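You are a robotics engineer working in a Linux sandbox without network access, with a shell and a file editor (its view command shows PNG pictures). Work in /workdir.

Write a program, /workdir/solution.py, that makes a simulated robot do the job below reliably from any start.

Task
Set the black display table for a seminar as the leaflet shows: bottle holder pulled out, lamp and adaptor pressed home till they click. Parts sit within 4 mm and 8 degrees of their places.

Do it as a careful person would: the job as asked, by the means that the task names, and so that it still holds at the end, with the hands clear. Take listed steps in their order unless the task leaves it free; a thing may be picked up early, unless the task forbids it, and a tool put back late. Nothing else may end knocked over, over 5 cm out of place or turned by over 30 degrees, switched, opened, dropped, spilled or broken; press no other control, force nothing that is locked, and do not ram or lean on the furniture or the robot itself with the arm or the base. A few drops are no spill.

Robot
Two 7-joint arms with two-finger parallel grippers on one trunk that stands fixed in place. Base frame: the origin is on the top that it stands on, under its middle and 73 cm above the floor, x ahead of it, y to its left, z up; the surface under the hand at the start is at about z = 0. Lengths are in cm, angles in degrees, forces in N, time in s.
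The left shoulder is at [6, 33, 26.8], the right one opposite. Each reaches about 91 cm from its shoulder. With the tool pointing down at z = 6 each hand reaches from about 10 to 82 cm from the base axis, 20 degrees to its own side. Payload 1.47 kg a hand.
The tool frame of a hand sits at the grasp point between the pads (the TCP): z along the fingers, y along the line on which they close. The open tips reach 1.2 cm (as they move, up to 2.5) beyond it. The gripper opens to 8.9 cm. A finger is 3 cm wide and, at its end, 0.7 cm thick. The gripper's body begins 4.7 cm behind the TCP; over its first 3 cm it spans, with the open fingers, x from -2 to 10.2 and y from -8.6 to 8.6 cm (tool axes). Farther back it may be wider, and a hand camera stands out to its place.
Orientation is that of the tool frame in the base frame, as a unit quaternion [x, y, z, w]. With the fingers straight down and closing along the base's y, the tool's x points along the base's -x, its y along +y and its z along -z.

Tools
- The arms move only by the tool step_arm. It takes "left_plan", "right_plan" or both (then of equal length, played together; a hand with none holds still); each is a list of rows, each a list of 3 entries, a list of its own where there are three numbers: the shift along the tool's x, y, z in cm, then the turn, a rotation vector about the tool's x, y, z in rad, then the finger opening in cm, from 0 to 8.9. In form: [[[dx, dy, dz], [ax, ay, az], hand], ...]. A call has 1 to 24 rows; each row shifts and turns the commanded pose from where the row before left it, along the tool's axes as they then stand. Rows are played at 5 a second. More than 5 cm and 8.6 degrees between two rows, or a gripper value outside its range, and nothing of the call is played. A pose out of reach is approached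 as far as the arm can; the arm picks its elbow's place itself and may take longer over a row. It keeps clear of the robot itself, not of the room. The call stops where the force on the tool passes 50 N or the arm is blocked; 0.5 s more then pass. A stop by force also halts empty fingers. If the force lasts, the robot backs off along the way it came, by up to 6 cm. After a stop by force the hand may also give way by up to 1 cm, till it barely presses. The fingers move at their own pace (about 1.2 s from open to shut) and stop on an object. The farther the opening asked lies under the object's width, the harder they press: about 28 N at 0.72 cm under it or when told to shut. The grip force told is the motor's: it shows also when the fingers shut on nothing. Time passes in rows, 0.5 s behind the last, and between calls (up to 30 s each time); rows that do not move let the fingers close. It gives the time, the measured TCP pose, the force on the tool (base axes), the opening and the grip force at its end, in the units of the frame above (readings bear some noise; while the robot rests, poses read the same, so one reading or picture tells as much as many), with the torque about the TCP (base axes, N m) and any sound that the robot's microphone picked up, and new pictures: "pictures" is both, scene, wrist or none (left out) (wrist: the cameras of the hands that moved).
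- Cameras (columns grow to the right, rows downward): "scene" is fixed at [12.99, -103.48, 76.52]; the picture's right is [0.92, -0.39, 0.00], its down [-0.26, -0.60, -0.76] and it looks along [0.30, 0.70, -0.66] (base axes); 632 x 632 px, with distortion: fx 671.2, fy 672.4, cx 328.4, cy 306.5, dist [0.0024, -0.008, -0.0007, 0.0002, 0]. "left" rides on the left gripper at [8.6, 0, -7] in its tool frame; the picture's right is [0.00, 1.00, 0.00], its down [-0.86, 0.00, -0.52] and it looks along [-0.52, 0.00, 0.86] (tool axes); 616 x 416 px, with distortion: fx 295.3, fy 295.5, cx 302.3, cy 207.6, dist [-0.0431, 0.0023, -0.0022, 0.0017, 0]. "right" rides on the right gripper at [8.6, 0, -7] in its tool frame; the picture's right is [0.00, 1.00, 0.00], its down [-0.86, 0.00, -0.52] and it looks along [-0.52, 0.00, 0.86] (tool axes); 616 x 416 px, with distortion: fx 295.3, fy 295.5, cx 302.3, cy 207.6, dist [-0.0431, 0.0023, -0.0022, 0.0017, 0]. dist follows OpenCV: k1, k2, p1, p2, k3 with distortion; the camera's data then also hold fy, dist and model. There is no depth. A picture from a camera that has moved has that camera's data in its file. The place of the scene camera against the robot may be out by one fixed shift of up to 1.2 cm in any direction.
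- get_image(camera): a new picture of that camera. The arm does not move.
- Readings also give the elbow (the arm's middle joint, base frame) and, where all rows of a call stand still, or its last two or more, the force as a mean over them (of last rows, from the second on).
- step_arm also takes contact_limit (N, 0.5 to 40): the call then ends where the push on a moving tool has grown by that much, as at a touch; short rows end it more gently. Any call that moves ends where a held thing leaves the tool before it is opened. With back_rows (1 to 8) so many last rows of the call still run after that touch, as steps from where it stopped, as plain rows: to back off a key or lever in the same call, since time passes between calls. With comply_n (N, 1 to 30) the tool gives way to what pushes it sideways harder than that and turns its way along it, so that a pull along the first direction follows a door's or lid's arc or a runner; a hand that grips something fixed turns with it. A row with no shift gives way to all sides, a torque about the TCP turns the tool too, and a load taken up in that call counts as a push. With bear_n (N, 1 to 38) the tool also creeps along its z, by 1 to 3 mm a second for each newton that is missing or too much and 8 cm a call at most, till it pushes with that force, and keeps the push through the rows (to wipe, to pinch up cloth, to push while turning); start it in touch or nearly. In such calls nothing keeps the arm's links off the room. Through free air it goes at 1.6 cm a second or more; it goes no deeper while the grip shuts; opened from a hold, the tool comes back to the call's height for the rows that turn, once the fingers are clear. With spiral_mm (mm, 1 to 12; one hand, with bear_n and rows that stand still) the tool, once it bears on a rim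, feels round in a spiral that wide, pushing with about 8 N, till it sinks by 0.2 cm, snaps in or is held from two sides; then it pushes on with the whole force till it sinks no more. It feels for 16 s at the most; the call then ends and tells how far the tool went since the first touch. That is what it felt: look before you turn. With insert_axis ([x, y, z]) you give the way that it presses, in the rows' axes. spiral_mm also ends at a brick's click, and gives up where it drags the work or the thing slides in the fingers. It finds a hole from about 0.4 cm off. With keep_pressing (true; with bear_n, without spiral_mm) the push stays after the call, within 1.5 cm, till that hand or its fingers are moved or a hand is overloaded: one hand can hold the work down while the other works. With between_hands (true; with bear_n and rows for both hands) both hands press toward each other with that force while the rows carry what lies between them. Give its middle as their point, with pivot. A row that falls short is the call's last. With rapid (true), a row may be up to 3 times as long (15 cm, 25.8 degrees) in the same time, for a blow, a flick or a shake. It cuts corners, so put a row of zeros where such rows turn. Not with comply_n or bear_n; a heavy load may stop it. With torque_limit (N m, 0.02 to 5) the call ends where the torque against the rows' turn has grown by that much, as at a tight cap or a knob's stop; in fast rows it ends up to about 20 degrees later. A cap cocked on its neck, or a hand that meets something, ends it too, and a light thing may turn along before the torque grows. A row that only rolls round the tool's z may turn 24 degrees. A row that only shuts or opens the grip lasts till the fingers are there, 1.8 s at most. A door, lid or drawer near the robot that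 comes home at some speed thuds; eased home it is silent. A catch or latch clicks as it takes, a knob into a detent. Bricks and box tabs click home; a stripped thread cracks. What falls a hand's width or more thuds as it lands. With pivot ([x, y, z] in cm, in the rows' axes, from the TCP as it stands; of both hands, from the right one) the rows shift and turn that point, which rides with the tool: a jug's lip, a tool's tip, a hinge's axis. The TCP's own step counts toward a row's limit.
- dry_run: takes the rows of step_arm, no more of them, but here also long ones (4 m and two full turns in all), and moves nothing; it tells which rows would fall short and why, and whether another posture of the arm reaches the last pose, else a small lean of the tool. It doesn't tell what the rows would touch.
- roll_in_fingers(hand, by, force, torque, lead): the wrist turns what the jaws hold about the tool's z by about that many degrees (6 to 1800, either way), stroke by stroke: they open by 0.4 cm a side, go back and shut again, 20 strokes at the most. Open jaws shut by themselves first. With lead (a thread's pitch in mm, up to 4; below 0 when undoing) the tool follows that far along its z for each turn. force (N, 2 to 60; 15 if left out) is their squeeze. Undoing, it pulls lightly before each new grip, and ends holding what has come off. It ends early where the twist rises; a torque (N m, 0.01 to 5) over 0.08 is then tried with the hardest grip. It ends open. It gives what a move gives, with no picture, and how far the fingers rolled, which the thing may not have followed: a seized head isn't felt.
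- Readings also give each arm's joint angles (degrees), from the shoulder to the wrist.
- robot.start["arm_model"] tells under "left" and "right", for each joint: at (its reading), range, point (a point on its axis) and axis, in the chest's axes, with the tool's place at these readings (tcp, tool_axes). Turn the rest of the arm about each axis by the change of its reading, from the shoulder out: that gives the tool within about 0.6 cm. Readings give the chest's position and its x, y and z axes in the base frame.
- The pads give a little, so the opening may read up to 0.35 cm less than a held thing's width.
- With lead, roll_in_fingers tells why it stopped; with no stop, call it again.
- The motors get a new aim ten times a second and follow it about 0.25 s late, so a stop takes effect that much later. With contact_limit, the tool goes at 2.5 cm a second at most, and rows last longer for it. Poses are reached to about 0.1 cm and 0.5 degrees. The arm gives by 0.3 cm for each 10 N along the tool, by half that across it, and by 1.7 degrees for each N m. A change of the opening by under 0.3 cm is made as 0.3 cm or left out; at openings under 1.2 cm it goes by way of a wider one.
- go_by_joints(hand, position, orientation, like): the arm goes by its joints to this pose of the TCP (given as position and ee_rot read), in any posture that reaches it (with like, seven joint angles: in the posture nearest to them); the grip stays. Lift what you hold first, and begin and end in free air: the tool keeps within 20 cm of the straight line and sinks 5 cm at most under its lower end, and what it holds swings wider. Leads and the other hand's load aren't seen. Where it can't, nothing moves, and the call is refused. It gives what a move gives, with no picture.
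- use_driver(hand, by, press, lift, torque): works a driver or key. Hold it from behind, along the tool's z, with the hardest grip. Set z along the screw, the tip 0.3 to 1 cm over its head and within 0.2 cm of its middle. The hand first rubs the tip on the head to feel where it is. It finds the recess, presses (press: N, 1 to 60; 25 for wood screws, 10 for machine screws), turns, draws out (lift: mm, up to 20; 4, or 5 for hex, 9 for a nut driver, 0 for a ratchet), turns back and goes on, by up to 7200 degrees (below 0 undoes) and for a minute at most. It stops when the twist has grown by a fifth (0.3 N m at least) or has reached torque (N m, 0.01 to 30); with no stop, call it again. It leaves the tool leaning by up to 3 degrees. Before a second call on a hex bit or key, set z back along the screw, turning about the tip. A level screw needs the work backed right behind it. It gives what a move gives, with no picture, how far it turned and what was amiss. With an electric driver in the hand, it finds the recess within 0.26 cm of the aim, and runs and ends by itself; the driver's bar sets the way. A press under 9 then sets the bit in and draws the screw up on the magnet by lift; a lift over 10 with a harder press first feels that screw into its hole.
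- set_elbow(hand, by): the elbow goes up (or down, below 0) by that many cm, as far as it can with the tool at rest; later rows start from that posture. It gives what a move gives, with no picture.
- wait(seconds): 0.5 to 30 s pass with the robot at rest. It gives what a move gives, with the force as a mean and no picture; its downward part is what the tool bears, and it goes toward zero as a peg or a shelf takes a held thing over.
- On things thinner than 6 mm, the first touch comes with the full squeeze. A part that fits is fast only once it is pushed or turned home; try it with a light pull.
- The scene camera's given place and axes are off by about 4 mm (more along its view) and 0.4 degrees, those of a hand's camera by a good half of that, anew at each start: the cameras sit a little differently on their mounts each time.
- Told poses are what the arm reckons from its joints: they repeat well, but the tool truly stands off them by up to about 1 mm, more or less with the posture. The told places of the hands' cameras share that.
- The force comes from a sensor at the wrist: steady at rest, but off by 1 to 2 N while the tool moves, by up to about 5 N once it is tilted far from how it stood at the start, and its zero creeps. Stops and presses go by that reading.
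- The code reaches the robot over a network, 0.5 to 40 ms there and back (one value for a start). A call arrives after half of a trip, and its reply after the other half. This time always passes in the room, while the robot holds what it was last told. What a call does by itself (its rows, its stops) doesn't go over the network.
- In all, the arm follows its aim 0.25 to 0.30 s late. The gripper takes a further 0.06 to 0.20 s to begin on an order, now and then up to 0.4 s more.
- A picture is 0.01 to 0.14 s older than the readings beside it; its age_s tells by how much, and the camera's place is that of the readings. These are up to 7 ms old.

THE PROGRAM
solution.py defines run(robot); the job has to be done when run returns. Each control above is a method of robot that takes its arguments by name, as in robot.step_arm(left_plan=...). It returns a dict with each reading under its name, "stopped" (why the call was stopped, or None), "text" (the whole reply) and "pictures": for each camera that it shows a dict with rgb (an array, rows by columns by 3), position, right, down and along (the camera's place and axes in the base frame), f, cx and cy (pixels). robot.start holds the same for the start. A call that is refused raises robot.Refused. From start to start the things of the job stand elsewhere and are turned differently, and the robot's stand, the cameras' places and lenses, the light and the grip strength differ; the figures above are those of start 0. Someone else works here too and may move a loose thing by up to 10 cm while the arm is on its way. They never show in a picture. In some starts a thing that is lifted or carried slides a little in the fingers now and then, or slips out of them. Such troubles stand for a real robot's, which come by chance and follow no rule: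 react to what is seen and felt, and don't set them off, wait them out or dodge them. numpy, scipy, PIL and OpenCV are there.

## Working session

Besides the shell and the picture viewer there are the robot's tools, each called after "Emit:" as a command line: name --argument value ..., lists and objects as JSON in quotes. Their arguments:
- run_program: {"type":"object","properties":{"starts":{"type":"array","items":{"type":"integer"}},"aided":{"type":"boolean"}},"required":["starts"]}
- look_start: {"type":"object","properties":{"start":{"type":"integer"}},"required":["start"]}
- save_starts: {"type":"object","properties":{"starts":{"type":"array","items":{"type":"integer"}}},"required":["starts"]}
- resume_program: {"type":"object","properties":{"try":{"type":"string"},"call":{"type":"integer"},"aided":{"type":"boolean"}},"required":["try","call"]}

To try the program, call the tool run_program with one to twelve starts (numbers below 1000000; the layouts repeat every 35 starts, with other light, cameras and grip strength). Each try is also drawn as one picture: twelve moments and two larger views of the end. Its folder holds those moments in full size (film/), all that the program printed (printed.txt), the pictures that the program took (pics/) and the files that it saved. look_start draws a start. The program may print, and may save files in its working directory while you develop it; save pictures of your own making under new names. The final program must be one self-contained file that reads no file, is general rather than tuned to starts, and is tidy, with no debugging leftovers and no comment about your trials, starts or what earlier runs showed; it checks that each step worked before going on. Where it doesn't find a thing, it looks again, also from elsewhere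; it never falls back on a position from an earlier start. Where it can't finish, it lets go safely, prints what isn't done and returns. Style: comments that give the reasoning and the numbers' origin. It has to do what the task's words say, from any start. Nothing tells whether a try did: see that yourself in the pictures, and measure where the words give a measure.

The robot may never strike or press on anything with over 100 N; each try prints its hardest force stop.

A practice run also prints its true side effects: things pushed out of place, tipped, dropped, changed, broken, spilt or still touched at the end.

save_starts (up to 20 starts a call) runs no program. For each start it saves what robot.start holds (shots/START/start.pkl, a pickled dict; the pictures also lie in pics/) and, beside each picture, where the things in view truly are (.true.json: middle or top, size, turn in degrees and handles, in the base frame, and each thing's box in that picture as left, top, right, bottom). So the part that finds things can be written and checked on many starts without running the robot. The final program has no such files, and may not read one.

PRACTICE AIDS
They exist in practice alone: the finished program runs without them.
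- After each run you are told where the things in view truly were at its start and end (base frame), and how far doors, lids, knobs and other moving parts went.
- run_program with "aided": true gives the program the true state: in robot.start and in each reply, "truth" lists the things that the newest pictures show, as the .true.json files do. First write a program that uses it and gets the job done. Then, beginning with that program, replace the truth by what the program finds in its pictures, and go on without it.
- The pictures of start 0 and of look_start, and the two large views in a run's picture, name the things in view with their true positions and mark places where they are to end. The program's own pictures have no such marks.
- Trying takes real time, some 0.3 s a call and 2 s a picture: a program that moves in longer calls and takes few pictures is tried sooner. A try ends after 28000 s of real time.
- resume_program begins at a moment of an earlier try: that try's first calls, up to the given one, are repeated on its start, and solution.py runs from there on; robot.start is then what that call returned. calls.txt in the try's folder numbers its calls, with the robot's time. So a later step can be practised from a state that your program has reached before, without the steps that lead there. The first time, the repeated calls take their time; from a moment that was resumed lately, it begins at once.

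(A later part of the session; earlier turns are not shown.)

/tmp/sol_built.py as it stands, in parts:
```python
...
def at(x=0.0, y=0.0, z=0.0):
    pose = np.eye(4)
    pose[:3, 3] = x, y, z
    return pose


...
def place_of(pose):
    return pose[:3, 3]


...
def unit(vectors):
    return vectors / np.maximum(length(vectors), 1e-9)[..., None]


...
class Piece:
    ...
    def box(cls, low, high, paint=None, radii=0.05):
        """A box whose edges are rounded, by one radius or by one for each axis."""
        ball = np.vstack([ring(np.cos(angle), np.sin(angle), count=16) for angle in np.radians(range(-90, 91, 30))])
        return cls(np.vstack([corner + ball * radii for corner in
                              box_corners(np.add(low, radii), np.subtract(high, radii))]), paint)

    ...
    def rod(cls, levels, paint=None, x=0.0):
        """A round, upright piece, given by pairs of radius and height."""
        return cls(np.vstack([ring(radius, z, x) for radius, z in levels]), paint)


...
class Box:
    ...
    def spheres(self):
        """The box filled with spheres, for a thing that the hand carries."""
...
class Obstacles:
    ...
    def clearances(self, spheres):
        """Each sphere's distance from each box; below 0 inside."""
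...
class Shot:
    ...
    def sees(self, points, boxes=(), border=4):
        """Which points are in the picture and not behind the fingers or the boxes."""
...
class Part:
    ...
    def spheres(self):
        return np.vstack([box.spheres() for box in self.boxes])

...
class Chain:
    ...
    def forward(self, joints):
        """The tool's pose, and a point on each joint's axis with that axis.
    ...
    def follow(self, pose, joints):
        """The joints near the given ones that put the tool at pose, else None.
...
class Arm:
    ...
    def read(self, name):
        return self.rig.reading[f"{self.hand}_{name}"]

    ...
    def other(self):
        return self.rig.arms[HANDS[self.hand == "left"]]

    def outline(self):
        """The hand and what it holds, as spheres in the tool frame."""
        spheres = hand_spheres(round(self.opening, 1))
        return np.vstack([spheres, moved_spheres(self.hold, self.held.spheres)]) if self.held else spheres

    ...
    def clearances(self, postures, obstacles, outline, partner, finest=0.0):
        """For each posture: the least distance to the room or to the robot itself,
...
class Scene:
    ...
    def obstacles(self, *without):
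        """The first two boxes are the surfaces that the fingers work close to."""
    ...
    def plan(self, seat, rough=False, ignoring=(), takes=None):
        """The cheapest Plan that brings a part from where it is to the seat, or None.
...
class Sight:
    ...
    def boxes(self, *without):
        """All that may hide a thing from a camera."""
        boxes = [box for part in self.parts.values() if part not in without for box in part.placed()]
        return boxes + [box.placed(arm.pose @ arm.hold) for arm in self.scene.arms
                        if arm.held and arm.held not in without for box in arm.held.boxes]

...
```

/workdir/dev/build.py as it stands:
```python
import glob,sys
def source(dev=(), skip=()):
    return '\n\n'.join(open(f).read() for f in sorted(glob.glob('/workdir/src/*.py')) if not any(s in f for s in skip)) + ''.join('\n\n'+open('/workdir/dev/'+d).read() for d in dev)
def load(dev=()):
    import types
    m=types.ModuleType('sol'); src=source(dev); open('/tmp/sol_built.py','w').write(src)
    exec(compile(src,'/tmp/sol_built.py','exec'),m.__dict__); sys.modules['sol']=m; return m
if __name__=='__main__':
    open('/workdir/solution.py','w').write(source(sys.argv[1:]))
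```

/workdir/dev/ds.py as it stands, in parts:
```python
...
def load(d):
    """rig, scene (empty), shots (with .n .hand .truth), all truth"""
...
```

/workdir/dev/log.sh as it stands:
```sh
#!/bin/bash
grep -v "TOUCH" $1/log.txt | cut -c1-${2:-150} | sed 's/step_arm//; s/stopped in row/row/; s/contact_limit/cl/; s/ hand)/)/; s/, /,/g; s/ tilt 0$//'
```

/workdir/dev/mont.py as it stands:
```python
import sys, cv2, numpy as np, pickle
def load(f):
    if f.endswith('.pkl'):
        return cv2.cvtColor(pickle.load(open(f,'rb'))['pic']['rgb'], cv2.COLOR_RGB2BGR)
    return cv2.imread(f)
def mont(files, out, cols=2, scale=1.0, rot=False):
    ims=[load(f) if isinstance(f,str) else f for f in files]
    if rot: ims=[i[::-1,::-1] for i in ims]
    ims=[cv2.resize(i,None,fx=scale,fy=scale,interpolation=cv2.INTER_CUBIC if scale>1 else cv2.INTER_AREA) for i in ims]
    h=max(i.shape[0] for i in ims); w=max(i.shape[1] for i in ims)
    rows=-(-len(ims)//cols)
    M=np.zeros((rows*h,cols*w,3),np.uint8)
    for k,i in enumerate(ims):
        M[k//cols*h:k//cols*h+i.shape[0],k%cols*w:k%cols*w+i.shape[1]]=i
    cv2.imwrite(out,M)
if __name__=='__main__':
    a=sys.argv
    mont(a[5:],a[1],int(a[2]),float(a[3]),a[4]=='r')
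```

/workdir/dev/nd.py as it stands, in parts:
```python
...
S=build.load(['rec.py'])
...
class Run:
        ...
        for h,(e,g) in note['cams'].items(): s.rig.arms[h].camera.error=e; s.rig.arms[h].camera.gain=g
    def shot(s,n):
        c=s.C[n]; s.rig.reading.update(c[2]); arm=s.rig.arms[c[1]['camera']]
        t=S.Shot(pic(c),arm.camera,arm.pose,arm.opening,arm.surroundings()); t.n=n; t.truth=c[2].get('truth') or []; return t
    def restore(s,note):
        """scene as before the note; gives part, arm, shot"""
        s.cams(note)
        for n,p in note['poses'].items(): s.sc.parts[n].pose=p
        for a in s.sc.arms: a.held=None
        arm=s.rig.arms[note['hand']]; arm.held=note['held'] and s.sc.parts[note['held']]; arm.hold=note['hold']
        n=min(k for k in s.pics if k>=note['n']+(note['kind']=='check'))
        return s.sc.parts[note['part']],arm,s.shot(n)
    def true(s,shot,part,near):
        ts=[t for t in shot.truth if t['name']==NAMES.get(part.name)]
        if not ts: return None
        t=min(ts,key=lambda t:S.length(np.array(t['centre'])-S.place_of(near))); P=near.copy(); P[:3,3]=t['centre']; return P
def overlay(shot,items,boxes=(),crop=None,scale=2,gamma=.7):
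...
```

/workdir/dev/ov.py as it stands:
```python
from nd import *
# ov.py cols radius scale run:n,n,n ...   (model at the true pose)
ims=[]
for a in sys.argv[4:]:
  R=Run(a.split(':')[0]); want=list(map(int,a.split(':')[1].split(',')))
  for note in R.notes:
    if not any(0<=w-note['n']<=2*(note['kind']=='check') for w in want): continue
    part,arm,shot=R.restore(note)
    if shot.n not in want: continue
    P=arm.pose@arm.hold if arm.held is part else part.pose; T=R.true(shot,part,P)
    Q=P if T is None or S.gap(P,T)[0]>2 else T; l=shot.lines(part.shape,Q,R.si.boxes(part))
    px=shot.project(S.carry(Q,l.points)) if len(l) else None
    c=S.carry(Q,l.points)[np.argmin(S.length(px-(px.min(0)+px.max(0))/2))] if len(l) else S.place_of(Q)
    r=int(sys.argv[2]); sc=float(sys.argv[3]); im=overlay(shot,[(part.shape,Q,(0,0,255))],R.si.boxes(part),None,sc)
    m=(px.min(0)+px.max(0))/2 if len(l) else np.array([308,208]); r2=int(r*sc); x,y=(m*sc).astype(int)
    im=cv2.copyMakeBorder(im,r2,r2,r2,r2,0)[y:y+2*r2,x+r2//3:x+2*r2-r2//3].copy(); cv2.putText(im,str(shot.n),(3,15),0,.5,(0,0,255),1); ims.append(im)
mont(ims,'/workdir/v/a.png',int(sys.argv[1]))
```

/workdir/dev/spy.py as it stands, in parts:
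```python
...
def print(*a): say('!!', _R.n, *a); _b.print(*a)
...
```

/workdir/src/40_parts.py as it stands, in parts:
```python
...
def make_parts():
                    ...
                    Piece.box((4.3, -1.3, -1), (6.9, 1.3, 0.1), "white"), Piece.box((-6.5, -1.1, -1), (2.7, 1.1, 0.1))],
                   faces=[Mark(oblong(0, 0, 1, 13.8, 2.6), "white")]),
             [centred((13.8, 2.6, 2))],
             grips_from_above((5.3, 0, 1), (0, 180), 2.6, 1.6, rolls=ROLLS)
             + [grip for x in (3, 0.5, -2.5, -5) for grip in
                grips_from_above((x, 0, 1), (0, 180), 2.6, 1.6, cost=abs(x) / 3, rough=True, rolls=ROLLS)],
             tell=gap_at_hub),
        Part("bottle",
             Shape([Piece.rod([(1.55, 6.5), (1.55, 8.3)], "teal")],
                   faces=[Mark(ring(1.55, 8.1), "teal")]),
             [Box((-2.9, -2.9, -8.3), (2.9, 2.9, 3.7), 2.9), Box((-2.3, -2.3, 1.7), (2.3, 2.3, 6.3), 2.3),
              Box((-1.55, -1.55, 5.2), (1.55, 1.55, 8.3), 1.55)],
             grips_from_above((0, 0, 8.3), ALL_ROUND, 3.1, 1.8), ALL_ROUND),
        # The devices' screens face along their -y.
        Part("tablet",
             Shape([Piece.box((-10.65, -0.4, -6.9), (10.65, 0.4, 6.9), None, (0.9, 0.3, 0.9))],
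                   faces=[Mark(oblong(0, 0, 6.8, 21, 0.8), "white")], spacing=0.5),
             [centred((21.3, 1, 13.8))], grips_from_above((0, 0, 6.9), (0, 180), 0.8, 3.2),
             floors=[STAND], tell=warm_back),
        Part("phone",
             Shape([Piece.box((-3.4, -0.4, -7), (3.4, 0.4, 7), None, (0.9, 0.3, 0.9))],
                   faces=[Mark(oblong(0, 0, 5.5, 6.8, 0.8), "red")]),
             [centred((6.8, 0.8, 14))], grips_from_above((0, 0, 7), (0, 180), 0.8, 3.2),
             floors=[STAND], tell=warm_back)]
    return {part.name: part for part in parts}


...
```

```bash
cd /workdir/dev && export OMP_NUM_THREADS=1 OPENBLAS_NUM_THREADS=1 && python3 - <<'E'
import re
s=open('nd.py').read()
s=s.replace("c=s.C[n]; s.rig.reading.update(c[2]); arm","c=s.C[n]; s.at(n); arm")
s=s.replace("    def shot(s,n):","    def at(s,n):\n        s.rig.reading.update(next(c[2] for c in s.C[n::-1] if 'clock' in c[2]))\n    def shot(s,n):")
open('nd.py','w').write(s)
E
cat > t11.py <<'E'
from nd import *
R=Run('015_start67'); part,arm,shot=R.restore(R.notes[-1]); R.at(115)
sc=R.sc; p=sc.plan(sc.seats['second marker']); a=p.arm
print(a.hand,np.degrees(p.joints),np.degrees(a.joints),np.degrees(a.other.joints),np.degrees(a.other.parked), a.opening)
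ob=sc.obstacles()
print(a.clearances(np.array([a.joints,p.joints]),ob,a.outline(),a.other.spheres()))
print(S.place_of(a.chain.forward(p.joints)[0]),S.place_of(sc.table.pose))
for n,q in sc.parts.items(): print(n, None if q.pose is None else S.place_of(q.pose))
way=np.linspace(a.joints,p.joints,20); print(a.clearances(way,ob,a.outline(),a.other.spheres()))
print(np.degrees(a.chain.low),np.degrees(a.chain.high))
E
python3 t11.py
```

```text
left [  36.15    0.23    0.    119.26   -0.     60.52 -127.89] [-109.6   -9.3   -3.9   95.3   -0.6   94.    66.4] [-110.2   -9.2   -3.5   95.1   -0.5   94.2   66.5] [-114.11   -9.38    0.     95.43    0.     93.95   65.91] 2.6
(array([14.87,  5.89]), array([39.52, 18.81]))
[43.6   5.54 21.3 ] [ 29.62 -31.98  -0.  ]
table [ 29.62 -31.98  -0.  ]
leaflet [ 47.19 -32.46  -0.  ]
bottle holder [ 29.62 -13.63  -0.  ]
marker board [47.34  1.42  1.8 ]
device block [ 32.37 -65.09   1.5 ]
adaptor rest [ 23.84 -37.54   1.25]
pen block [ 39.61 -25.07   6.9 ]
first marker [ 39.55 -26.85  11.35]
second marker [43.6   5.54  7.1 ]
adaptor [ 24.7  -24.45   1.5 ]
lamp post [50.87 -2.76  9.7 ]
lamp head [ 10.96 -52.34   1.  ]
bottle [11.77 -8.72  8.3 ]
tablet [ 32.04 -62.84   8.1 ]
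phone [ 32.71 -67.33   8.2 ]
(array([ 14.87,  14.85,  14.84,  14.84,  14.85,  14.87,  13.82,   8.5 ,   4.12,   1.03,  -2.52,  -6.29,  -8.49,  -9.6 , -10.71,  -9.83,  -5.93,  -1.87,   4.69,   5.89]), array([39.52, 38.48, 37.42, 36.36, 35.29, 34.21, 33.12, 32.03, 30.93, 29.82, 28.72, 27.61, 26.5 , 25.39, 24.29, 23.18, 22.08, 20.99, 19.9 , 18.81]))
[-175. -116. -175.   -3. -175.  -95. -175.] [175. 118. 175. 181. 175. 178. 175.]
```

```bash
cd /workdir/dev && export OMP_NUM_THREADS=1 OPENBLAS_NUM_THREADS=1 && cat >> t11.py <<'E'
chain=a.chain; outline=a.outline(); partner=a.other.spheres()
nodes=[a.joints,p.joints]; ends,lowest=a.clearances(np.array(nodes),ob,outline,partner)
for joints,low in zip(nodes[:2],lowest):
    tool=chain.forward(joints)[0]; outward=(S.place_of(tool)-chain.shoulder)*[1,1,0]; rise=max(S.SKY+1-low,0)
    for lift,radius in ((rise,None),(rise+9,None),(rise,32),(rise+9,40),(rise/2,28)):
        shift=lift*S.UP+(0 if radius is None else radius*S.unit(outward)-outward)
        node=chain.follow(S.at(*shift)@tool,joints)
        print(lift,radius,None if node is None else (np.degrees(node),S.place_of(chain.forward(node)[0]),a.clearances(node,ob,outline,partner)))
        if node is not None: nodes.append(node)
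for i in range(len(nodes)):
    print(np.array([a.clearances(np.linspace(nodes[i],nodes[j],40),ob,outline,partner)[0].min() for j in range(len(nodes))]))
E
python3 t11.py | tail -24
```

```text
(array([ 14.87,  14.85,  14.84,  14.84,  14.85,  14.87,  13.82,   8.5 ,   4.12,   1.03,  -2.52,  -6.29,  -8.49,  -9.6 , -10.71,  -9.83,  -5.93,  -1.87,   4.69,   5.89]), array([39.52, 38.48, 37.42, 36.36, 35.29, 34.21, 33.12, 32.03, 30.93, 29.82, 28.72, 27.61, 26.5 , 25.39, 24.29, 23.18, 22.08, 20.99, 19.9 , 18.81]))
[-175. -116. -175.   -3. -175.  -95. -175.] [175. 118. 175. 181. 175. 178. 175.]
0 None (array([-109.6,   -9.3,   -3.9,   95.3,   -0.6,   94. ,   66.4]), array([-11.03,  71.07,  42.01]), (array([14.87]), array([39.52])))
9 None (array([-110.1 ,   -0.71,   -3.9 ,   69.71,   -0.02,  111.01,   65.88]), array([-11.03,  71.07,  51.01]), (array([14.88]), array([48.52])))
0 32 (array([-108.32,  -27.43,   -3.9 ,  111.08,   -1.77,   96.31,   67.92]), array([-7.08, 62.23, 42.01]), (array([14.87]), array([39.52])))
9 40 (array([-109.8 ,   -4.29,   -3.9 ,   73.78,   -0.28,  110.53,   66.11]), array([-10.34,  69.54,  51.01]), (array([14.87]), array([48.52])))
0.0 28 (array([-107.61,  -34.69,   -3.9 ,  115.99,   -2.21,   98.66,   68.74]), array([-5.45, 58.58, 42.01]), (array([14.87]), array([39.52])))
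3.1890321270842144 None (array([  36.15,   -1.27,    0.  ,  115.62,   -0.  ,   65.66, -127.89]), array([43.6 ,  5.54, 24.49]), (array([8.86]), array([22.])))
12.189032127084214 None (array([  36.15,   -2.57,    0.  ,  102.32,   -0.  ,   80.27, -127.89]), array([43.6 ,  5.54, 33.49]), (array([9.84]), array([31.])))
3.1890321270842144 32 (array([  36.15,  -30.32,    0.  ,  142.24,   -0.  ,   68.1 , -127.89]), array([31.81, 14.14, 24.48]), (array([6.27]), array([22.])))
12.189032127084214 40 (array([  36.15,  -15.3 ,    0.  ,  115.27,   -0.  ,   80.04, -127.89]), array([38.27,  9.43, 33.49]), (array([8.16]), array([31.])))
1.5945160635421072 28 (array([  36.15,  -38.86,    0.  ,  150.38,   -0.  ,   68.49, -127.89]), array([28.58, 16.5 , 22.89]), (array([8.25]), array([20.4])))
[ 14.87 -11.39  14.87  14.87  14.87  14.87  14.87  -9.05  -2.64  -3.43  -2.65  -1.39]
[-11.39   5.89 -11.39  -9.17  -9.84  -9.16  -9.2    5.89   5.89   5.82   5.89   5.82]
[ 14.87 -11.39  14.87  14.87  14.87  14.87  14.87  -9.05  -2.64  -3.43  -2.65  -1.39]
[14.87 -9.17 14.87 14.88 14.87 14.87 14.87 -7.36 -1.14 -2.52 -1.51 -1.56]
[14.87 -9.84 14.87 14.87 14.87 14.87 14.87 -8.88 -2.29 -2.32 -2.57  0.49]
[14.87 -9.16 14.87 14.87 14.87 14.87 14.87 -7.36 -1.14 -2.51 -1.56 -1.2 ]
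[14.87 -9.2  14.87 14.87 14.87 14.87 14.87 -8.54 -2.04 -1.51 -2.42  1.09]
[-9.05  5.89 -9.05 -7.36 -8.88 -7.36 -8.54  8.86  8.86  5.82  7.76  5.82]
[-2.64  5.89 -2.64 -1.14 -2.29 -1.14 -2.04  8.86  9.84  5.87  8.16  6.11]
[-3.43  5.82 -3.43 -2.52 -2.32 -2.51 -1.51  5.82  5.87  6.27  5.94  6.27]
[-2.65  5.89 -2.65 -1.51 -2.57 -1.56 -2.42  7.76  8.16  5.94  8.16  6.33]
[-1.39  5.82 -1.39 -1.56  0.49 -1.2   1.09  5.82  6.11  6.27  6.33  8.25]
```

```bash
cd /workdir/dev && export OMP_NUM_THREADS=1 OPENBLAS_NUM_THREADS=1 && (timeout 560 python3 refine.py bottle,adaptor,port,block,post '015_*' > /tmp/r1.txt 2>&1 & timeout 560 python3 refine.py marker,tablet,phone,head '015_*' > /tmp/r2.txt 2>&1; wait; cat /tmp/r1.txt /tmp/r2.txt); bash log.sh /workdir/runs/015_start61 130 | grep -v "^   #" | sed -n '14,130p'
```

```text
bottle 35 0.45 -> 0.50 [1.51 6.85 8.43 0.08]
adaptor 24 0.50 -> 0.58 [ 2.14  1.46 -1.19  2.98  0.53]
port 24 0.74 -> 0.78 [0.82 0.28 3.01]
block 40 0.48 -> 0.52 [3.   1.62 2.1  0.1  0.71 1.64]
post 13 0.50 -> 0.52 [ 0.62 -8.47  8.46]
marker 53 0.63 -> 0.66 [ 0.64  0.68  5.86  0.14  0.72 -5.78  1.66]
tablet 17 0.60 -> 0.76 [10.5  -0.46  0.37  7.09  0.8   0.22]
phone 12 0.72 -> 0.76 [ 3.34 -0.34  0.4   7.04  0.86  0.2 ]
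head 26 0.68 -> 0.68 [6.88 1.3  1.04 0.15 0.23]
== pen block 49 82.3 cpu 24.35
  plan pen block left 0.4 width 3.2 tilt 0.0
  54 check pen block True 0.70/121 err [-0.01,0.01,-0.0] yaw -0.8
  57 check pen block True 0.79/121 err [-0.03,0.01,-0.0] yaw -0.8
  62 rest 0.75/97 moved [0.01,-0.01,0.01] ang 0.06 err [-0.01,0.03,0.01] yaw 0.5
  68 hand 0.86/97 moved [0.04,0.01,-0.04] ang 0.06 err [0.08,-0.03,-0.0] yaw 0.2
      shift [0.03,0.06,-0.0] 1.00/86
  71 hand 0.85/97 moved [-0.02,0.01,-0.03] ang 0.1 err [0.04,0.0,-0.04] yaw -0.3
      shift [0.02,0.08,0.0] 1.00/85
  73 insert True off [0.03,0.07,0.09]
  77 check pen block True 0.94/98 err [0.03,-0.02,0.0] yaw -0.4
== first marker 77 141.8 cpu 26.09
  plan first marker left 0.0 width 1.4 tilt 0.0
  83 check first marker True 0.86/75 err [0.15,0.11,0.0] yaw 0.0
  86 check first marker True 0.90/75 err [0.14,0.09,0.0] yaw 0.0
  91 rest 0.87/73 moved [0.05,-0.01,-0.01] ang 0.14 err [-0.05,0.01,-0.01] yaw 0.0
  97 hand 0.87/95 moved [0.03,-0.0,-0.02] ang 0.09 err [0.01,0.04,-0.05] yaw 0.0
      shift [-0.1,0.0,0.0] 0.91/47
  100 hand 0.87/88 moved [0.02,-0.03,-0.03] ang 0.1 err [0.03,0.0,-0.02] yaw 0.0
      shift [-0.1,0.0,0.0] 0.92/43
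  102 insert True off [-0.09,-0.01,0.11]
  106 check first marker True 0.82/67 err [-0.12,0.12,-0.05] yaw 0.0
== second marker 106 182.0 cpu 27.83
  plan second marker left 0.56 width 1.4 tilt 0.0
  110 check second marker True 0.86/74 err [0.06,0.03,0.0] yaw 0.0
  113 check second marker True 0.90/74 err [0.05,0.03,0.0] yaw 0.0
  118 rest 0.87/72 moved [0.01,-0.01,-0.01] ang 0.1 err [-0.04,-0.04,-0.01] yaw 0.0
  125 hand 0.89/77 moved [0.21,-0.01,-0.03] ang 1.78 err [0.16,-0.05,-0.04] yaw 0.0
      shift [-0.03,0.01,0.0] 0.93/49
  128 hand 0.86/59 moved [0.08,0.0,-0.02] ang 0.58 err [0.25,-0.02,-0.07] yaw 0.0 tilt 2
      shift [-0.02,-0.0,0.0] 0.94/50
  132 hand 0.84/56 moved [0.02,0.02,-0.04] ang 0.18 err [0.27,-0.06,-0.06] yaw 0.0 tilt 2
      SPIRAL [39.4,6.23,16.53]
  134 insert True off [-0.15,-0.63,0.14]
  138 check second marker True 0.53/46 err [-0.06,0.09,-0.05] yaw 0.0
== adaptor 138 234.8 cpu 29.68
  plan adaptor left 0.7 width 4.4 tilt 0.0
  143 check adaptor True 0.63/57 err [-0.49,-0.0,-0.85] yaw -0.7
  146 check adaptor True 0.67/51 err [-0.8,-0.02,-0.85] yaw -0.1
  plan adaptor left 0.7 width 4.4 tilt 0.0
  150 check adaptor True 0.52/69 err [-0.45,-0.01,-0.85] yaw -0.6
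  153 check adaptor True 0.69/51 err [-0.78,-0.02,-0.85] yaw 0.2
  158 rest 0.37/46 moved [0.0,0.0,0.0] ang 0.0 err [-0.69,0.05,0.85] yaw 0.3
  164 hand 0.79/71 moved [0.32,-0.0,-0.45] ang 2.97 err [-0.4,-0.04,0.34] yaw -0.2
      shift [-0.02,-0.01,0.0] 0.93/151
  167 hand 0.79/70 moved [0.03,0.0,-0.03] ang 0.42 err [-0.34,0.02,0.33] yaw 0.2 tilt 3
      shift [-0.02,-0.01,0.0] 0.90/111
  171 hand 0.82/70 moved [0.0,-0.01,-0.02] ang 0.76 err [-0.41,-0.02,0.36] yaw -0.3 tilt 3
      SPIRAL [39.63,-12.04,11.53]
  188 insert True off [-0.26,-0.04,-0.33]
  192 check adaptor True 0.42/72 err [0.08,-0.05,0.0] yaw -0.2 tilt 1
== lamp post 192 293.2 cpu 30.78
  plan lamp post left 0.0 width 1.2 tilt 0.0
  199 check lamp post True 0.64/126 err [0.06,0.02,0.0] yaw 3.7
  202 check lamp post True 0.66/126 err [0.08,0.05,0.0] yaw 1.4
  207 rest 0.74/102 moved [0.04,-0.07,0.0] ang 0.08 err [0.0,-0.07,0.0] yaw -0.7
  215 hand 0.94/124 moved [0.01,0.04,-0.04] ang 0.02 err [0.09,-0.05,0.0] yaw -0.1
      shift [0.06,-0.02,-0.0] 1.00/132
  218 hand 0.81/124 moved [0.12,0.01,-0.01] ang 0.87 err [0.19,-0.02,-0.04] yaw -0.1
      shift [0.06,-0.07,-0.0] 0.94/136
  232 insert True off [0.11,-0.18,0.06]
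  236 check lamp post True 0.84/125 err [0.02,-0.04,0.0] yaw -0.1
== lamp head 236 349.3 cpu 33.2
  plan lamp head left 1.5 width 2.6 tilt 15.0
  242 check lamp head True 0.90/93 err [-0.01,0.02,-0.0] yaw 0.0
  245 check lamp head True 0.94/80 err [0.01,0.03,-0.0] yaw 0.0
  250 rest 0.77/70 moved [0.03,0.05,-0.03] ang 0.13 err [-0.01,0.04,-0.02] yaw 0.1
  255 hand 0.72/71 moved [0.0,-0.01,-0.07] ang 0.15 err [-0.1,0.06,-0.04] yaw -0.3 tilt 1
      shift [0.07,-0.03,-0.0] 1.00/19
  258 hand 0.77/71 moved [0.03,-0.01,0.03] ang 0.17 err [-0.11,0.07,-0.05] yaw 0.2
      shift [0.07,-0.04,-0.0] 0.98/37
  262 hand 0.87/59 moved [-0.01,-0.04,-0.01] ang 0.21 err [-0.08,-0.05,-0.09] yaw -0.3
      SPIRAL [39.58,-23.3,23.61]
  278 insert True off [0.0,-0.02,-0.12]
  282 check lamp head True 0.90/90 err [-0.07,-0.07,0.1] yaw -0.9 tilt 2
== pull 282
  plan bottle left 0.0 width 3.1 tilt 0.0
  287 check bottle True 0.60/44 err [0.08,-0.03,-0.0] yaw 0.0
  290 check bottle False 0.35/44 err [0.08,-0.03,-0.0] yaw 0.0
!! 291 Trouble: the bottle is no longer where it was
  300 locate bottle 3 ([-8.7,10.4,8.3],'up 1.0') err [0.02,-0.01,-0.0] yaw 0.0
== pull 300
  plan bottle left 0.0 width 3.1 tilt 0.0
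  303 check bottle True 0.62/44 err [0.1,-0.02,-0.0] yaw 0.0
  306 check bottle False 0.37/44 err [0.1,-0.02,-0.0] yaw 0.0
!! 307 Trouble: the bottle is no longer where it was
  316 locate bottle 3 ([-8.6,10.4,8.3],'up 1.0') err [0.03,-0.01,-0.0] yaw 0.0
== pull 316
  plan bottle left 0.0 width 3.1 tilt 0.0
  319 check bottle True 0.60/44 err [0.07,-0.03,-0.0] yaw 0.0
  322 check bottle False 0.36/44 err [0.07,-0.03,-0.0] yaw 0.0
!! 323 Trouble: the bottle is no longer where it was
  332 locate bottle 3 ([-8.6,10.3,8.3],'up 1.0') err [0.03,-0.02,-0.0] yaw 0.0
== pull 332
  plan bottle left 0.0 width 3.1 tilt 0.0
  335 check bottle True 0.58/44 err [0.06,-0.03,-0.0] yaw 0.0
  338 check bottle False 0.34/44 err [0.06,-0.03,-0.0] yaw 0.0
!! 339 Trouble: the bottle is no longer where it was
  348 locate bottle 3 ([-8.7,10.4,8.3],'up 1.0') err [0.01,-0.01,-0.0] yaw 0.0
== pull 348
  plan bottle left 0.0 width 3.1 tilt 0.0
  351 check bottle True 0.66/44 err [0.11,0.0,-0.0] yaw 0.0
  354 check bottle True 0.42/44 err [0.23,-0.03,-0.0] yaw 0.0
  359 rest 0.38/42 moved [0.0,0.0,0.0] ang 0.0 err [-0.22,-0.05,-0.0] yaw 0.0
  365 hand 0.44/42 moved [-0.04,-0.0,0.2] ang 0.06 err [-0.24,-0.0,0.14] yaw 0.0
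      shift [-0.08,-0.07,-0.0] 1.00/68
  368 hand 0.42/42 moved [0.06,0.0,-0.12] ang 0.28 err [-0.17,-0.02,0.06] yaw 0.0
      shift [-0.03,-0.02,-0.0] 1.00/50
  370 insert True off [-0.02,-0.06,-0.02]
  374 check bottle True 0.58/44 err [-0.07,-0.03,-0.0] yaw 0.0
  389 check bottle holder True 0.69/34 [-0.15,18.26,0.0]
  398 check bottle holder True 0.83/86 [-8.72,18.36,0.0]
== bottle 398 672.4 cpu 138.96
  plan bottle left 0.01 width 3.1 tilt 0.0
  413 check bottle True 0.59/44 err [-0.05,-0.02,-0.0] yaw 0.0
  416 check bottle True 0.42/44 err [0.23,-0.03,-0.0] yaw 0.0
  421 rest 0.42/42 moved [-0.04,0.0,-0.0] ang 0.0 err [-0.27,0.05,-0.0] yaw 0.0
```

```bash
cd /workdir/dev && export OMP_NUM_THREADS=1 OPENBLAS_NUM_THREADS=1 && python3 ov.py 4 130 1.9 '015_start61:287,290,359,365,118,125,128,207' && bash log.sh /workdir/runs/015_start61 130 | grep -v "^   #" | sed -n '131,170p'
```

```text
  427 hand 0.37/40 moved [0.0,0.0,0.0] ang 0.0 err [-0.34,0.02,0.1] yaw 0.0
      shift [0.2,0.05,0.0] 0.69/45
  430 hand 0.48/42 moved [0.1,0.01,-0.09] ang 0.45 err [-0.22,0.01,-0.04] yaw 0.0 tilt 1
      shift [0.18,0.04,0.0] 0.68/35
  432 insert True off [0.2,0.05,0.06]
  436 check bottle True 0.62/44 err [0.07,0.04,-0.0] yaw 0.0
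== tablet 436 733.4 cpu 143.04
  plan tablet right 0.99 width 0.8 tilt 0.0
  447 check tablet True 0.87/86 err [-0.17,-0.05,0.0] yaw -0.2
  450 check tablet True 0.95/85 err [-0.32,-0.11,0.0] yaw -0.2
  455 rest 1.00/35 moved [0.0,-0.02,-0.0] ang 0.04 err [-0.35,0.14,-0.0] yaw 0.3
  462 hand 0.97/37 moved [-0.01,-0.03,0.15] ang 0.1 err [-0.33,0.12,0.1] yaw -0.1 tilt 6
      shift [-0.07,0.07,0.0] 1.00/63
  465 hand 0.97/43 moved [-0.03,-0.01,-0.16] ang 0.25 err [-0.41,0.09,0.01] yaw -0.1 tilt 6
      shift [-0.06,0.04,0.0] 0.98/62
  467 insert True off [-0.06,0.07,-0.0]
  472 check tablet True 0.47/85 err [-0.09,-0.77,0.26] yaw -6.2 tilt 34
== phone 472 783.4 cpu 145.26
  plan phone right 0.26 width 0.8 tilt 0.0
  478 check phone True 0.90/121 err [0.15,0.06,0.0] yaw 1.2
  481 check phone True 0.98/123 err [0.01,0.03,0.0] yaw 0.4
  486 rest 0.95/105 moved [-0.43,-0.03,0.0] ang 0.16 err [-0.41,-0.03,0.0] yaw 0.3
  492 hand 0.84/118 moved [-0.08,-0.05,0.31] ang 0.42 err [-0.51,-0.04,0.35] yaw -0.2 tilt 6
      shift [-0.07,-0.02,-0.0] 0.93/106
  495 hand 0.76/118 moved [0.1,0.0,-0.1] ang 0.73 err [-0.42,-0.09,0.19] yaw -0.1 tilt 6
      shift [-0.06,-0.0,-0.0] 0.92/98
  497 insert True off [0.03,0.04,-0.19]
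  502 check phone True 0.90/109 err [-0.03,0.04,0.15] yaw 0.8 tilt 32
END 827.1 cpu 146.76
```

View /workdir/v/a.png

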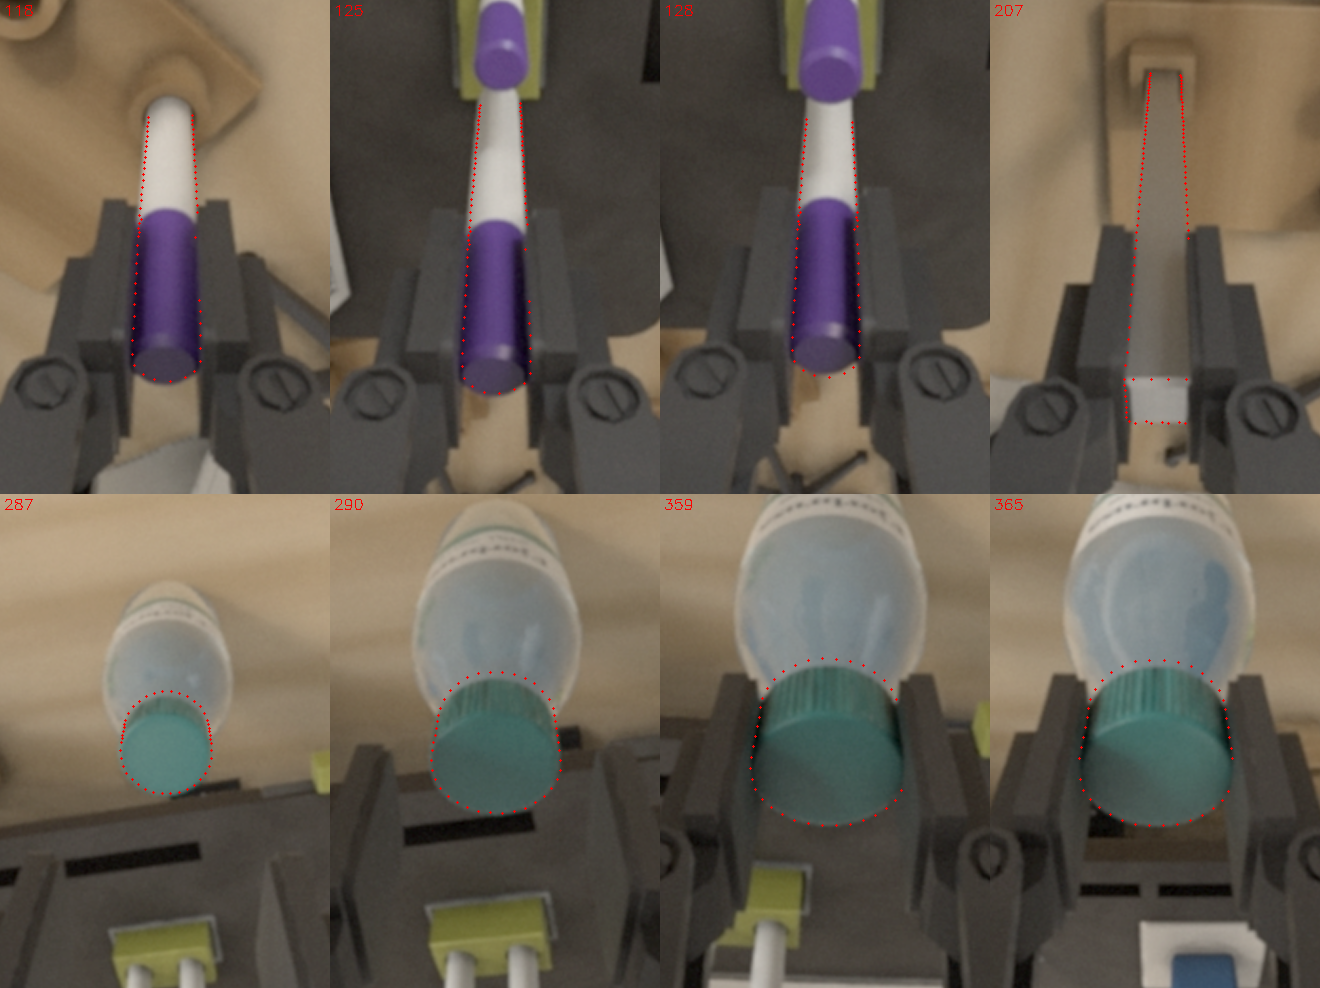

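```bash
cd /workdir/dev && export OMP_NUM_THREADS=1 OPENBLAS_NUM_THREADS=1 && ls ../runs/015_start61 ../runs/015_start61/film; tail -3 ../runs/015_start61/printed.txt; python3 - <<'E'
p='/workdir/src/40_parts.py'; s=open(p).read()
s=s.replace('Piece.box((-10.65, -0.4, -6.9), (10.65, 0.4, 6.9), None, (0.9, 0.3, 0.9))','Piece.box((-10.5, -0.44, -6.9), (10.5, 0.38, 7.05), None, (0.8, 0.2, 0.8))')
s=s.replace('Piece.box((-3.4, -0.4, -7), (3.4, 0.4, 7), None, (0.9, 0.3, 0.9))','Piece.box((-3.35, -0.36, -7), (3.35, 0.4, 7.03), None, (0.85, 0.2, 0.85))')
s=s.replace('Piece.rod([(1.55, 6.5), (1.55, 8.3)], "teal")','Piece.rod([(1.51, 6.85), (1.51, 8.3), (1.43, 8.38)], "teal")')
open(p,'w').write(s)
E
python3 ov.py 4 200 1.2 '015_start61:447,450,455,465,478,481,486,495'
```

```text
../runs/015_start61:
calls.pkl
calls.txt
film
film.png
log.txt
notes.pkl
pics
printed.txt
solution.py

../runs/015_start61/film:
00_0s.png
01_26s.png
02_55s.png
03_118s.png
04_150s.png
05_189s.png
06_244s.png
07_302s.png
08_374s.png
09_558s.png
10_702s.png
11_827s.png
Trouble: the bottle is no longer where it was
Trouble: the bottle is no longer where it was
Trouble: the bottle is no longer where it was
```

View /workdir/v/a.png

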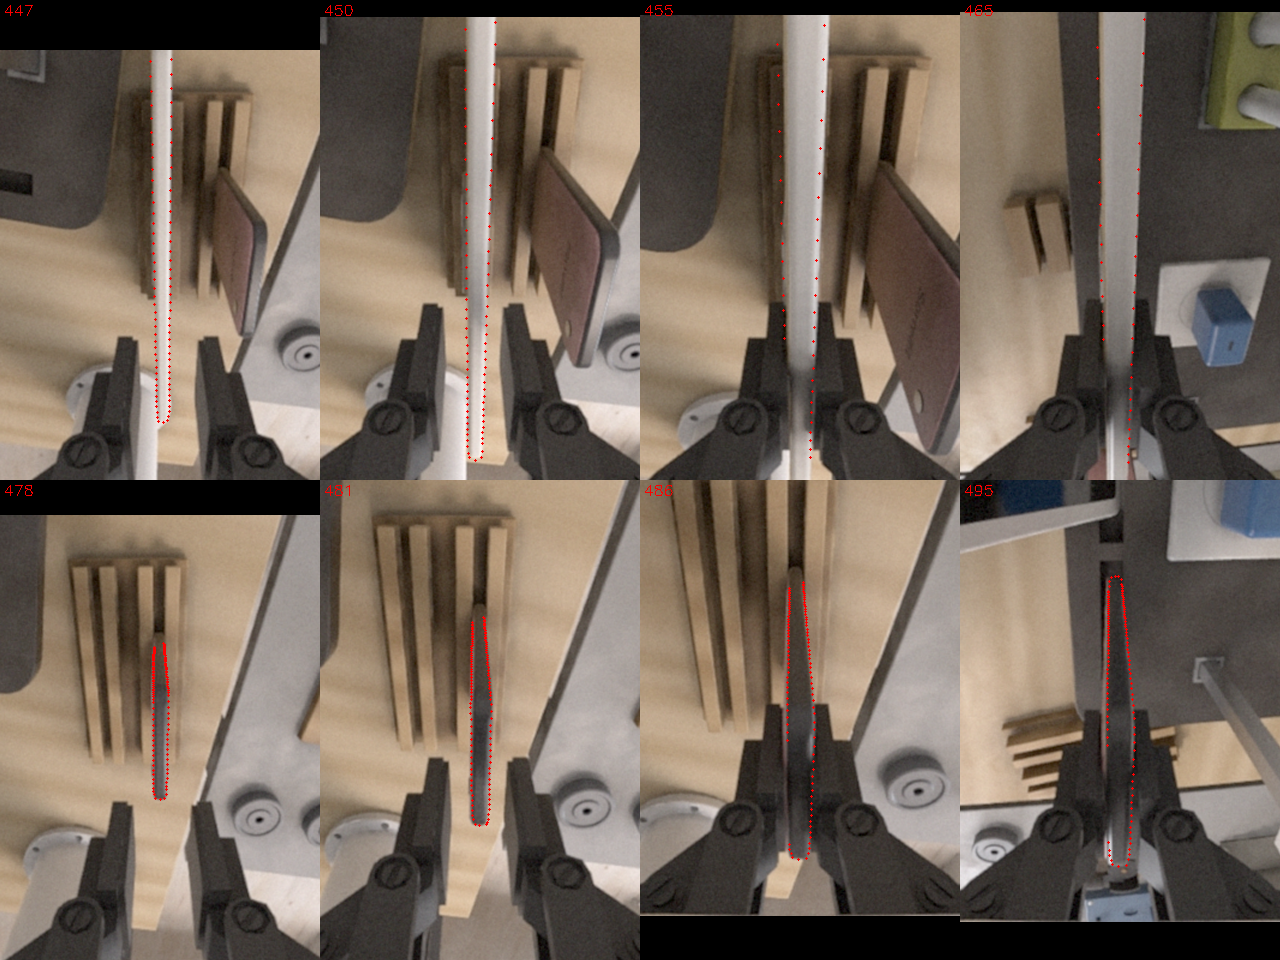

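```bash
cd /workdir/dev && export OMP_NUM_THREADS=1 OPENBLAS_NUM_THREADS=1 && python3 - <<'E'
import json,glob,collections
seen=collections.defaultdict(lambda: collections.defaultdict(set))
for i in range(35):
    for f in glob.glob(f'/workdir/shots/{i}/pics/*.true.json'):
        for t in json.load(open(f))['things']:
            if t['name'] in ('pen block','mains adaptor','lamp post','lamp head','small bottle','display tablet','phone','board marker','adaptor rest'):
                seen[t['name']][(round(t['centre'][2],1),t.get('tilt'))].add(i)
for n,d in seen.items(): print(n,{k:(sorted(v) if len(v)<12 else len(v)) for k,v in d.items()})
E
cat > t12.py <<'E'
from nd import *
R=Run('015_start67'); part,arm,shot=R.restore(R.notes[0]); ad=R.sc.parts['adaptor']; ims=[]
print([t for c in R.C for t in c[2].get('truth') or [] if 'adaptor' in t['name']][:4])
for n in R.pics[:14]:
    sh=R.shot(n)
    if sh.sees(S.place_of(ad.pose),R.si.boxes(ad))[0]: ims.append(overlay(sh,[],R.si.boxes(ad),(S.place_of(ad.pose),42),3))
mont(ims,'/workdir/v/a.png',5)
E
python3 t12.py
```

```text
display tablet {(8.1, 0): 35}
phone {(8.2, 0): 35}
board marker {(7.1, 0): 35}
pen block {(2.2, 0): 32}
lamp post {(9.7, 0): 35}
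lamp head {(1.0, 0): 35}
mains adaptor {(3.0, 0): 31, (3.8, 0): [26], (1.5, 90): [32]}
small bottle {(8.3, 0): 31}
adaptor rest {(1.3, 0): 29}
[{'name': 'mains adaptor', 'centre': [24.7, -24.5, 1.5], 'size': [4.4, 3.0, 5.9], 'yaw': -148.0, 'tilt': 90, 'foot_top_z': [0.0, 3.0]}, {'name': 'mains adaptor', 'centre': [24.7, -24.5, 1.5], 'size': [4.4, 3.0, 5.9], 'yaw': -148.0, 'tilt': 90, 'foot_top_z': [0.0, 3.0]}, {'name': 'mains adaptor', 'centre': [24.7, -24.5, 1.5], 'size': [4.4, 3.0, 5.9], 'yaw': -148.0, 'tilt': 90, 'foot_top_z': [0.0, 3.0]}, {'name': 'mains adaptor', 'centre': [24.7, -24.5, 1.5], 'size': [4.4, 3.0, 5.9], 'yaw': -148.0, 'tilt': 90, 'foot_top_z': [0.0, 3.0]}]
```

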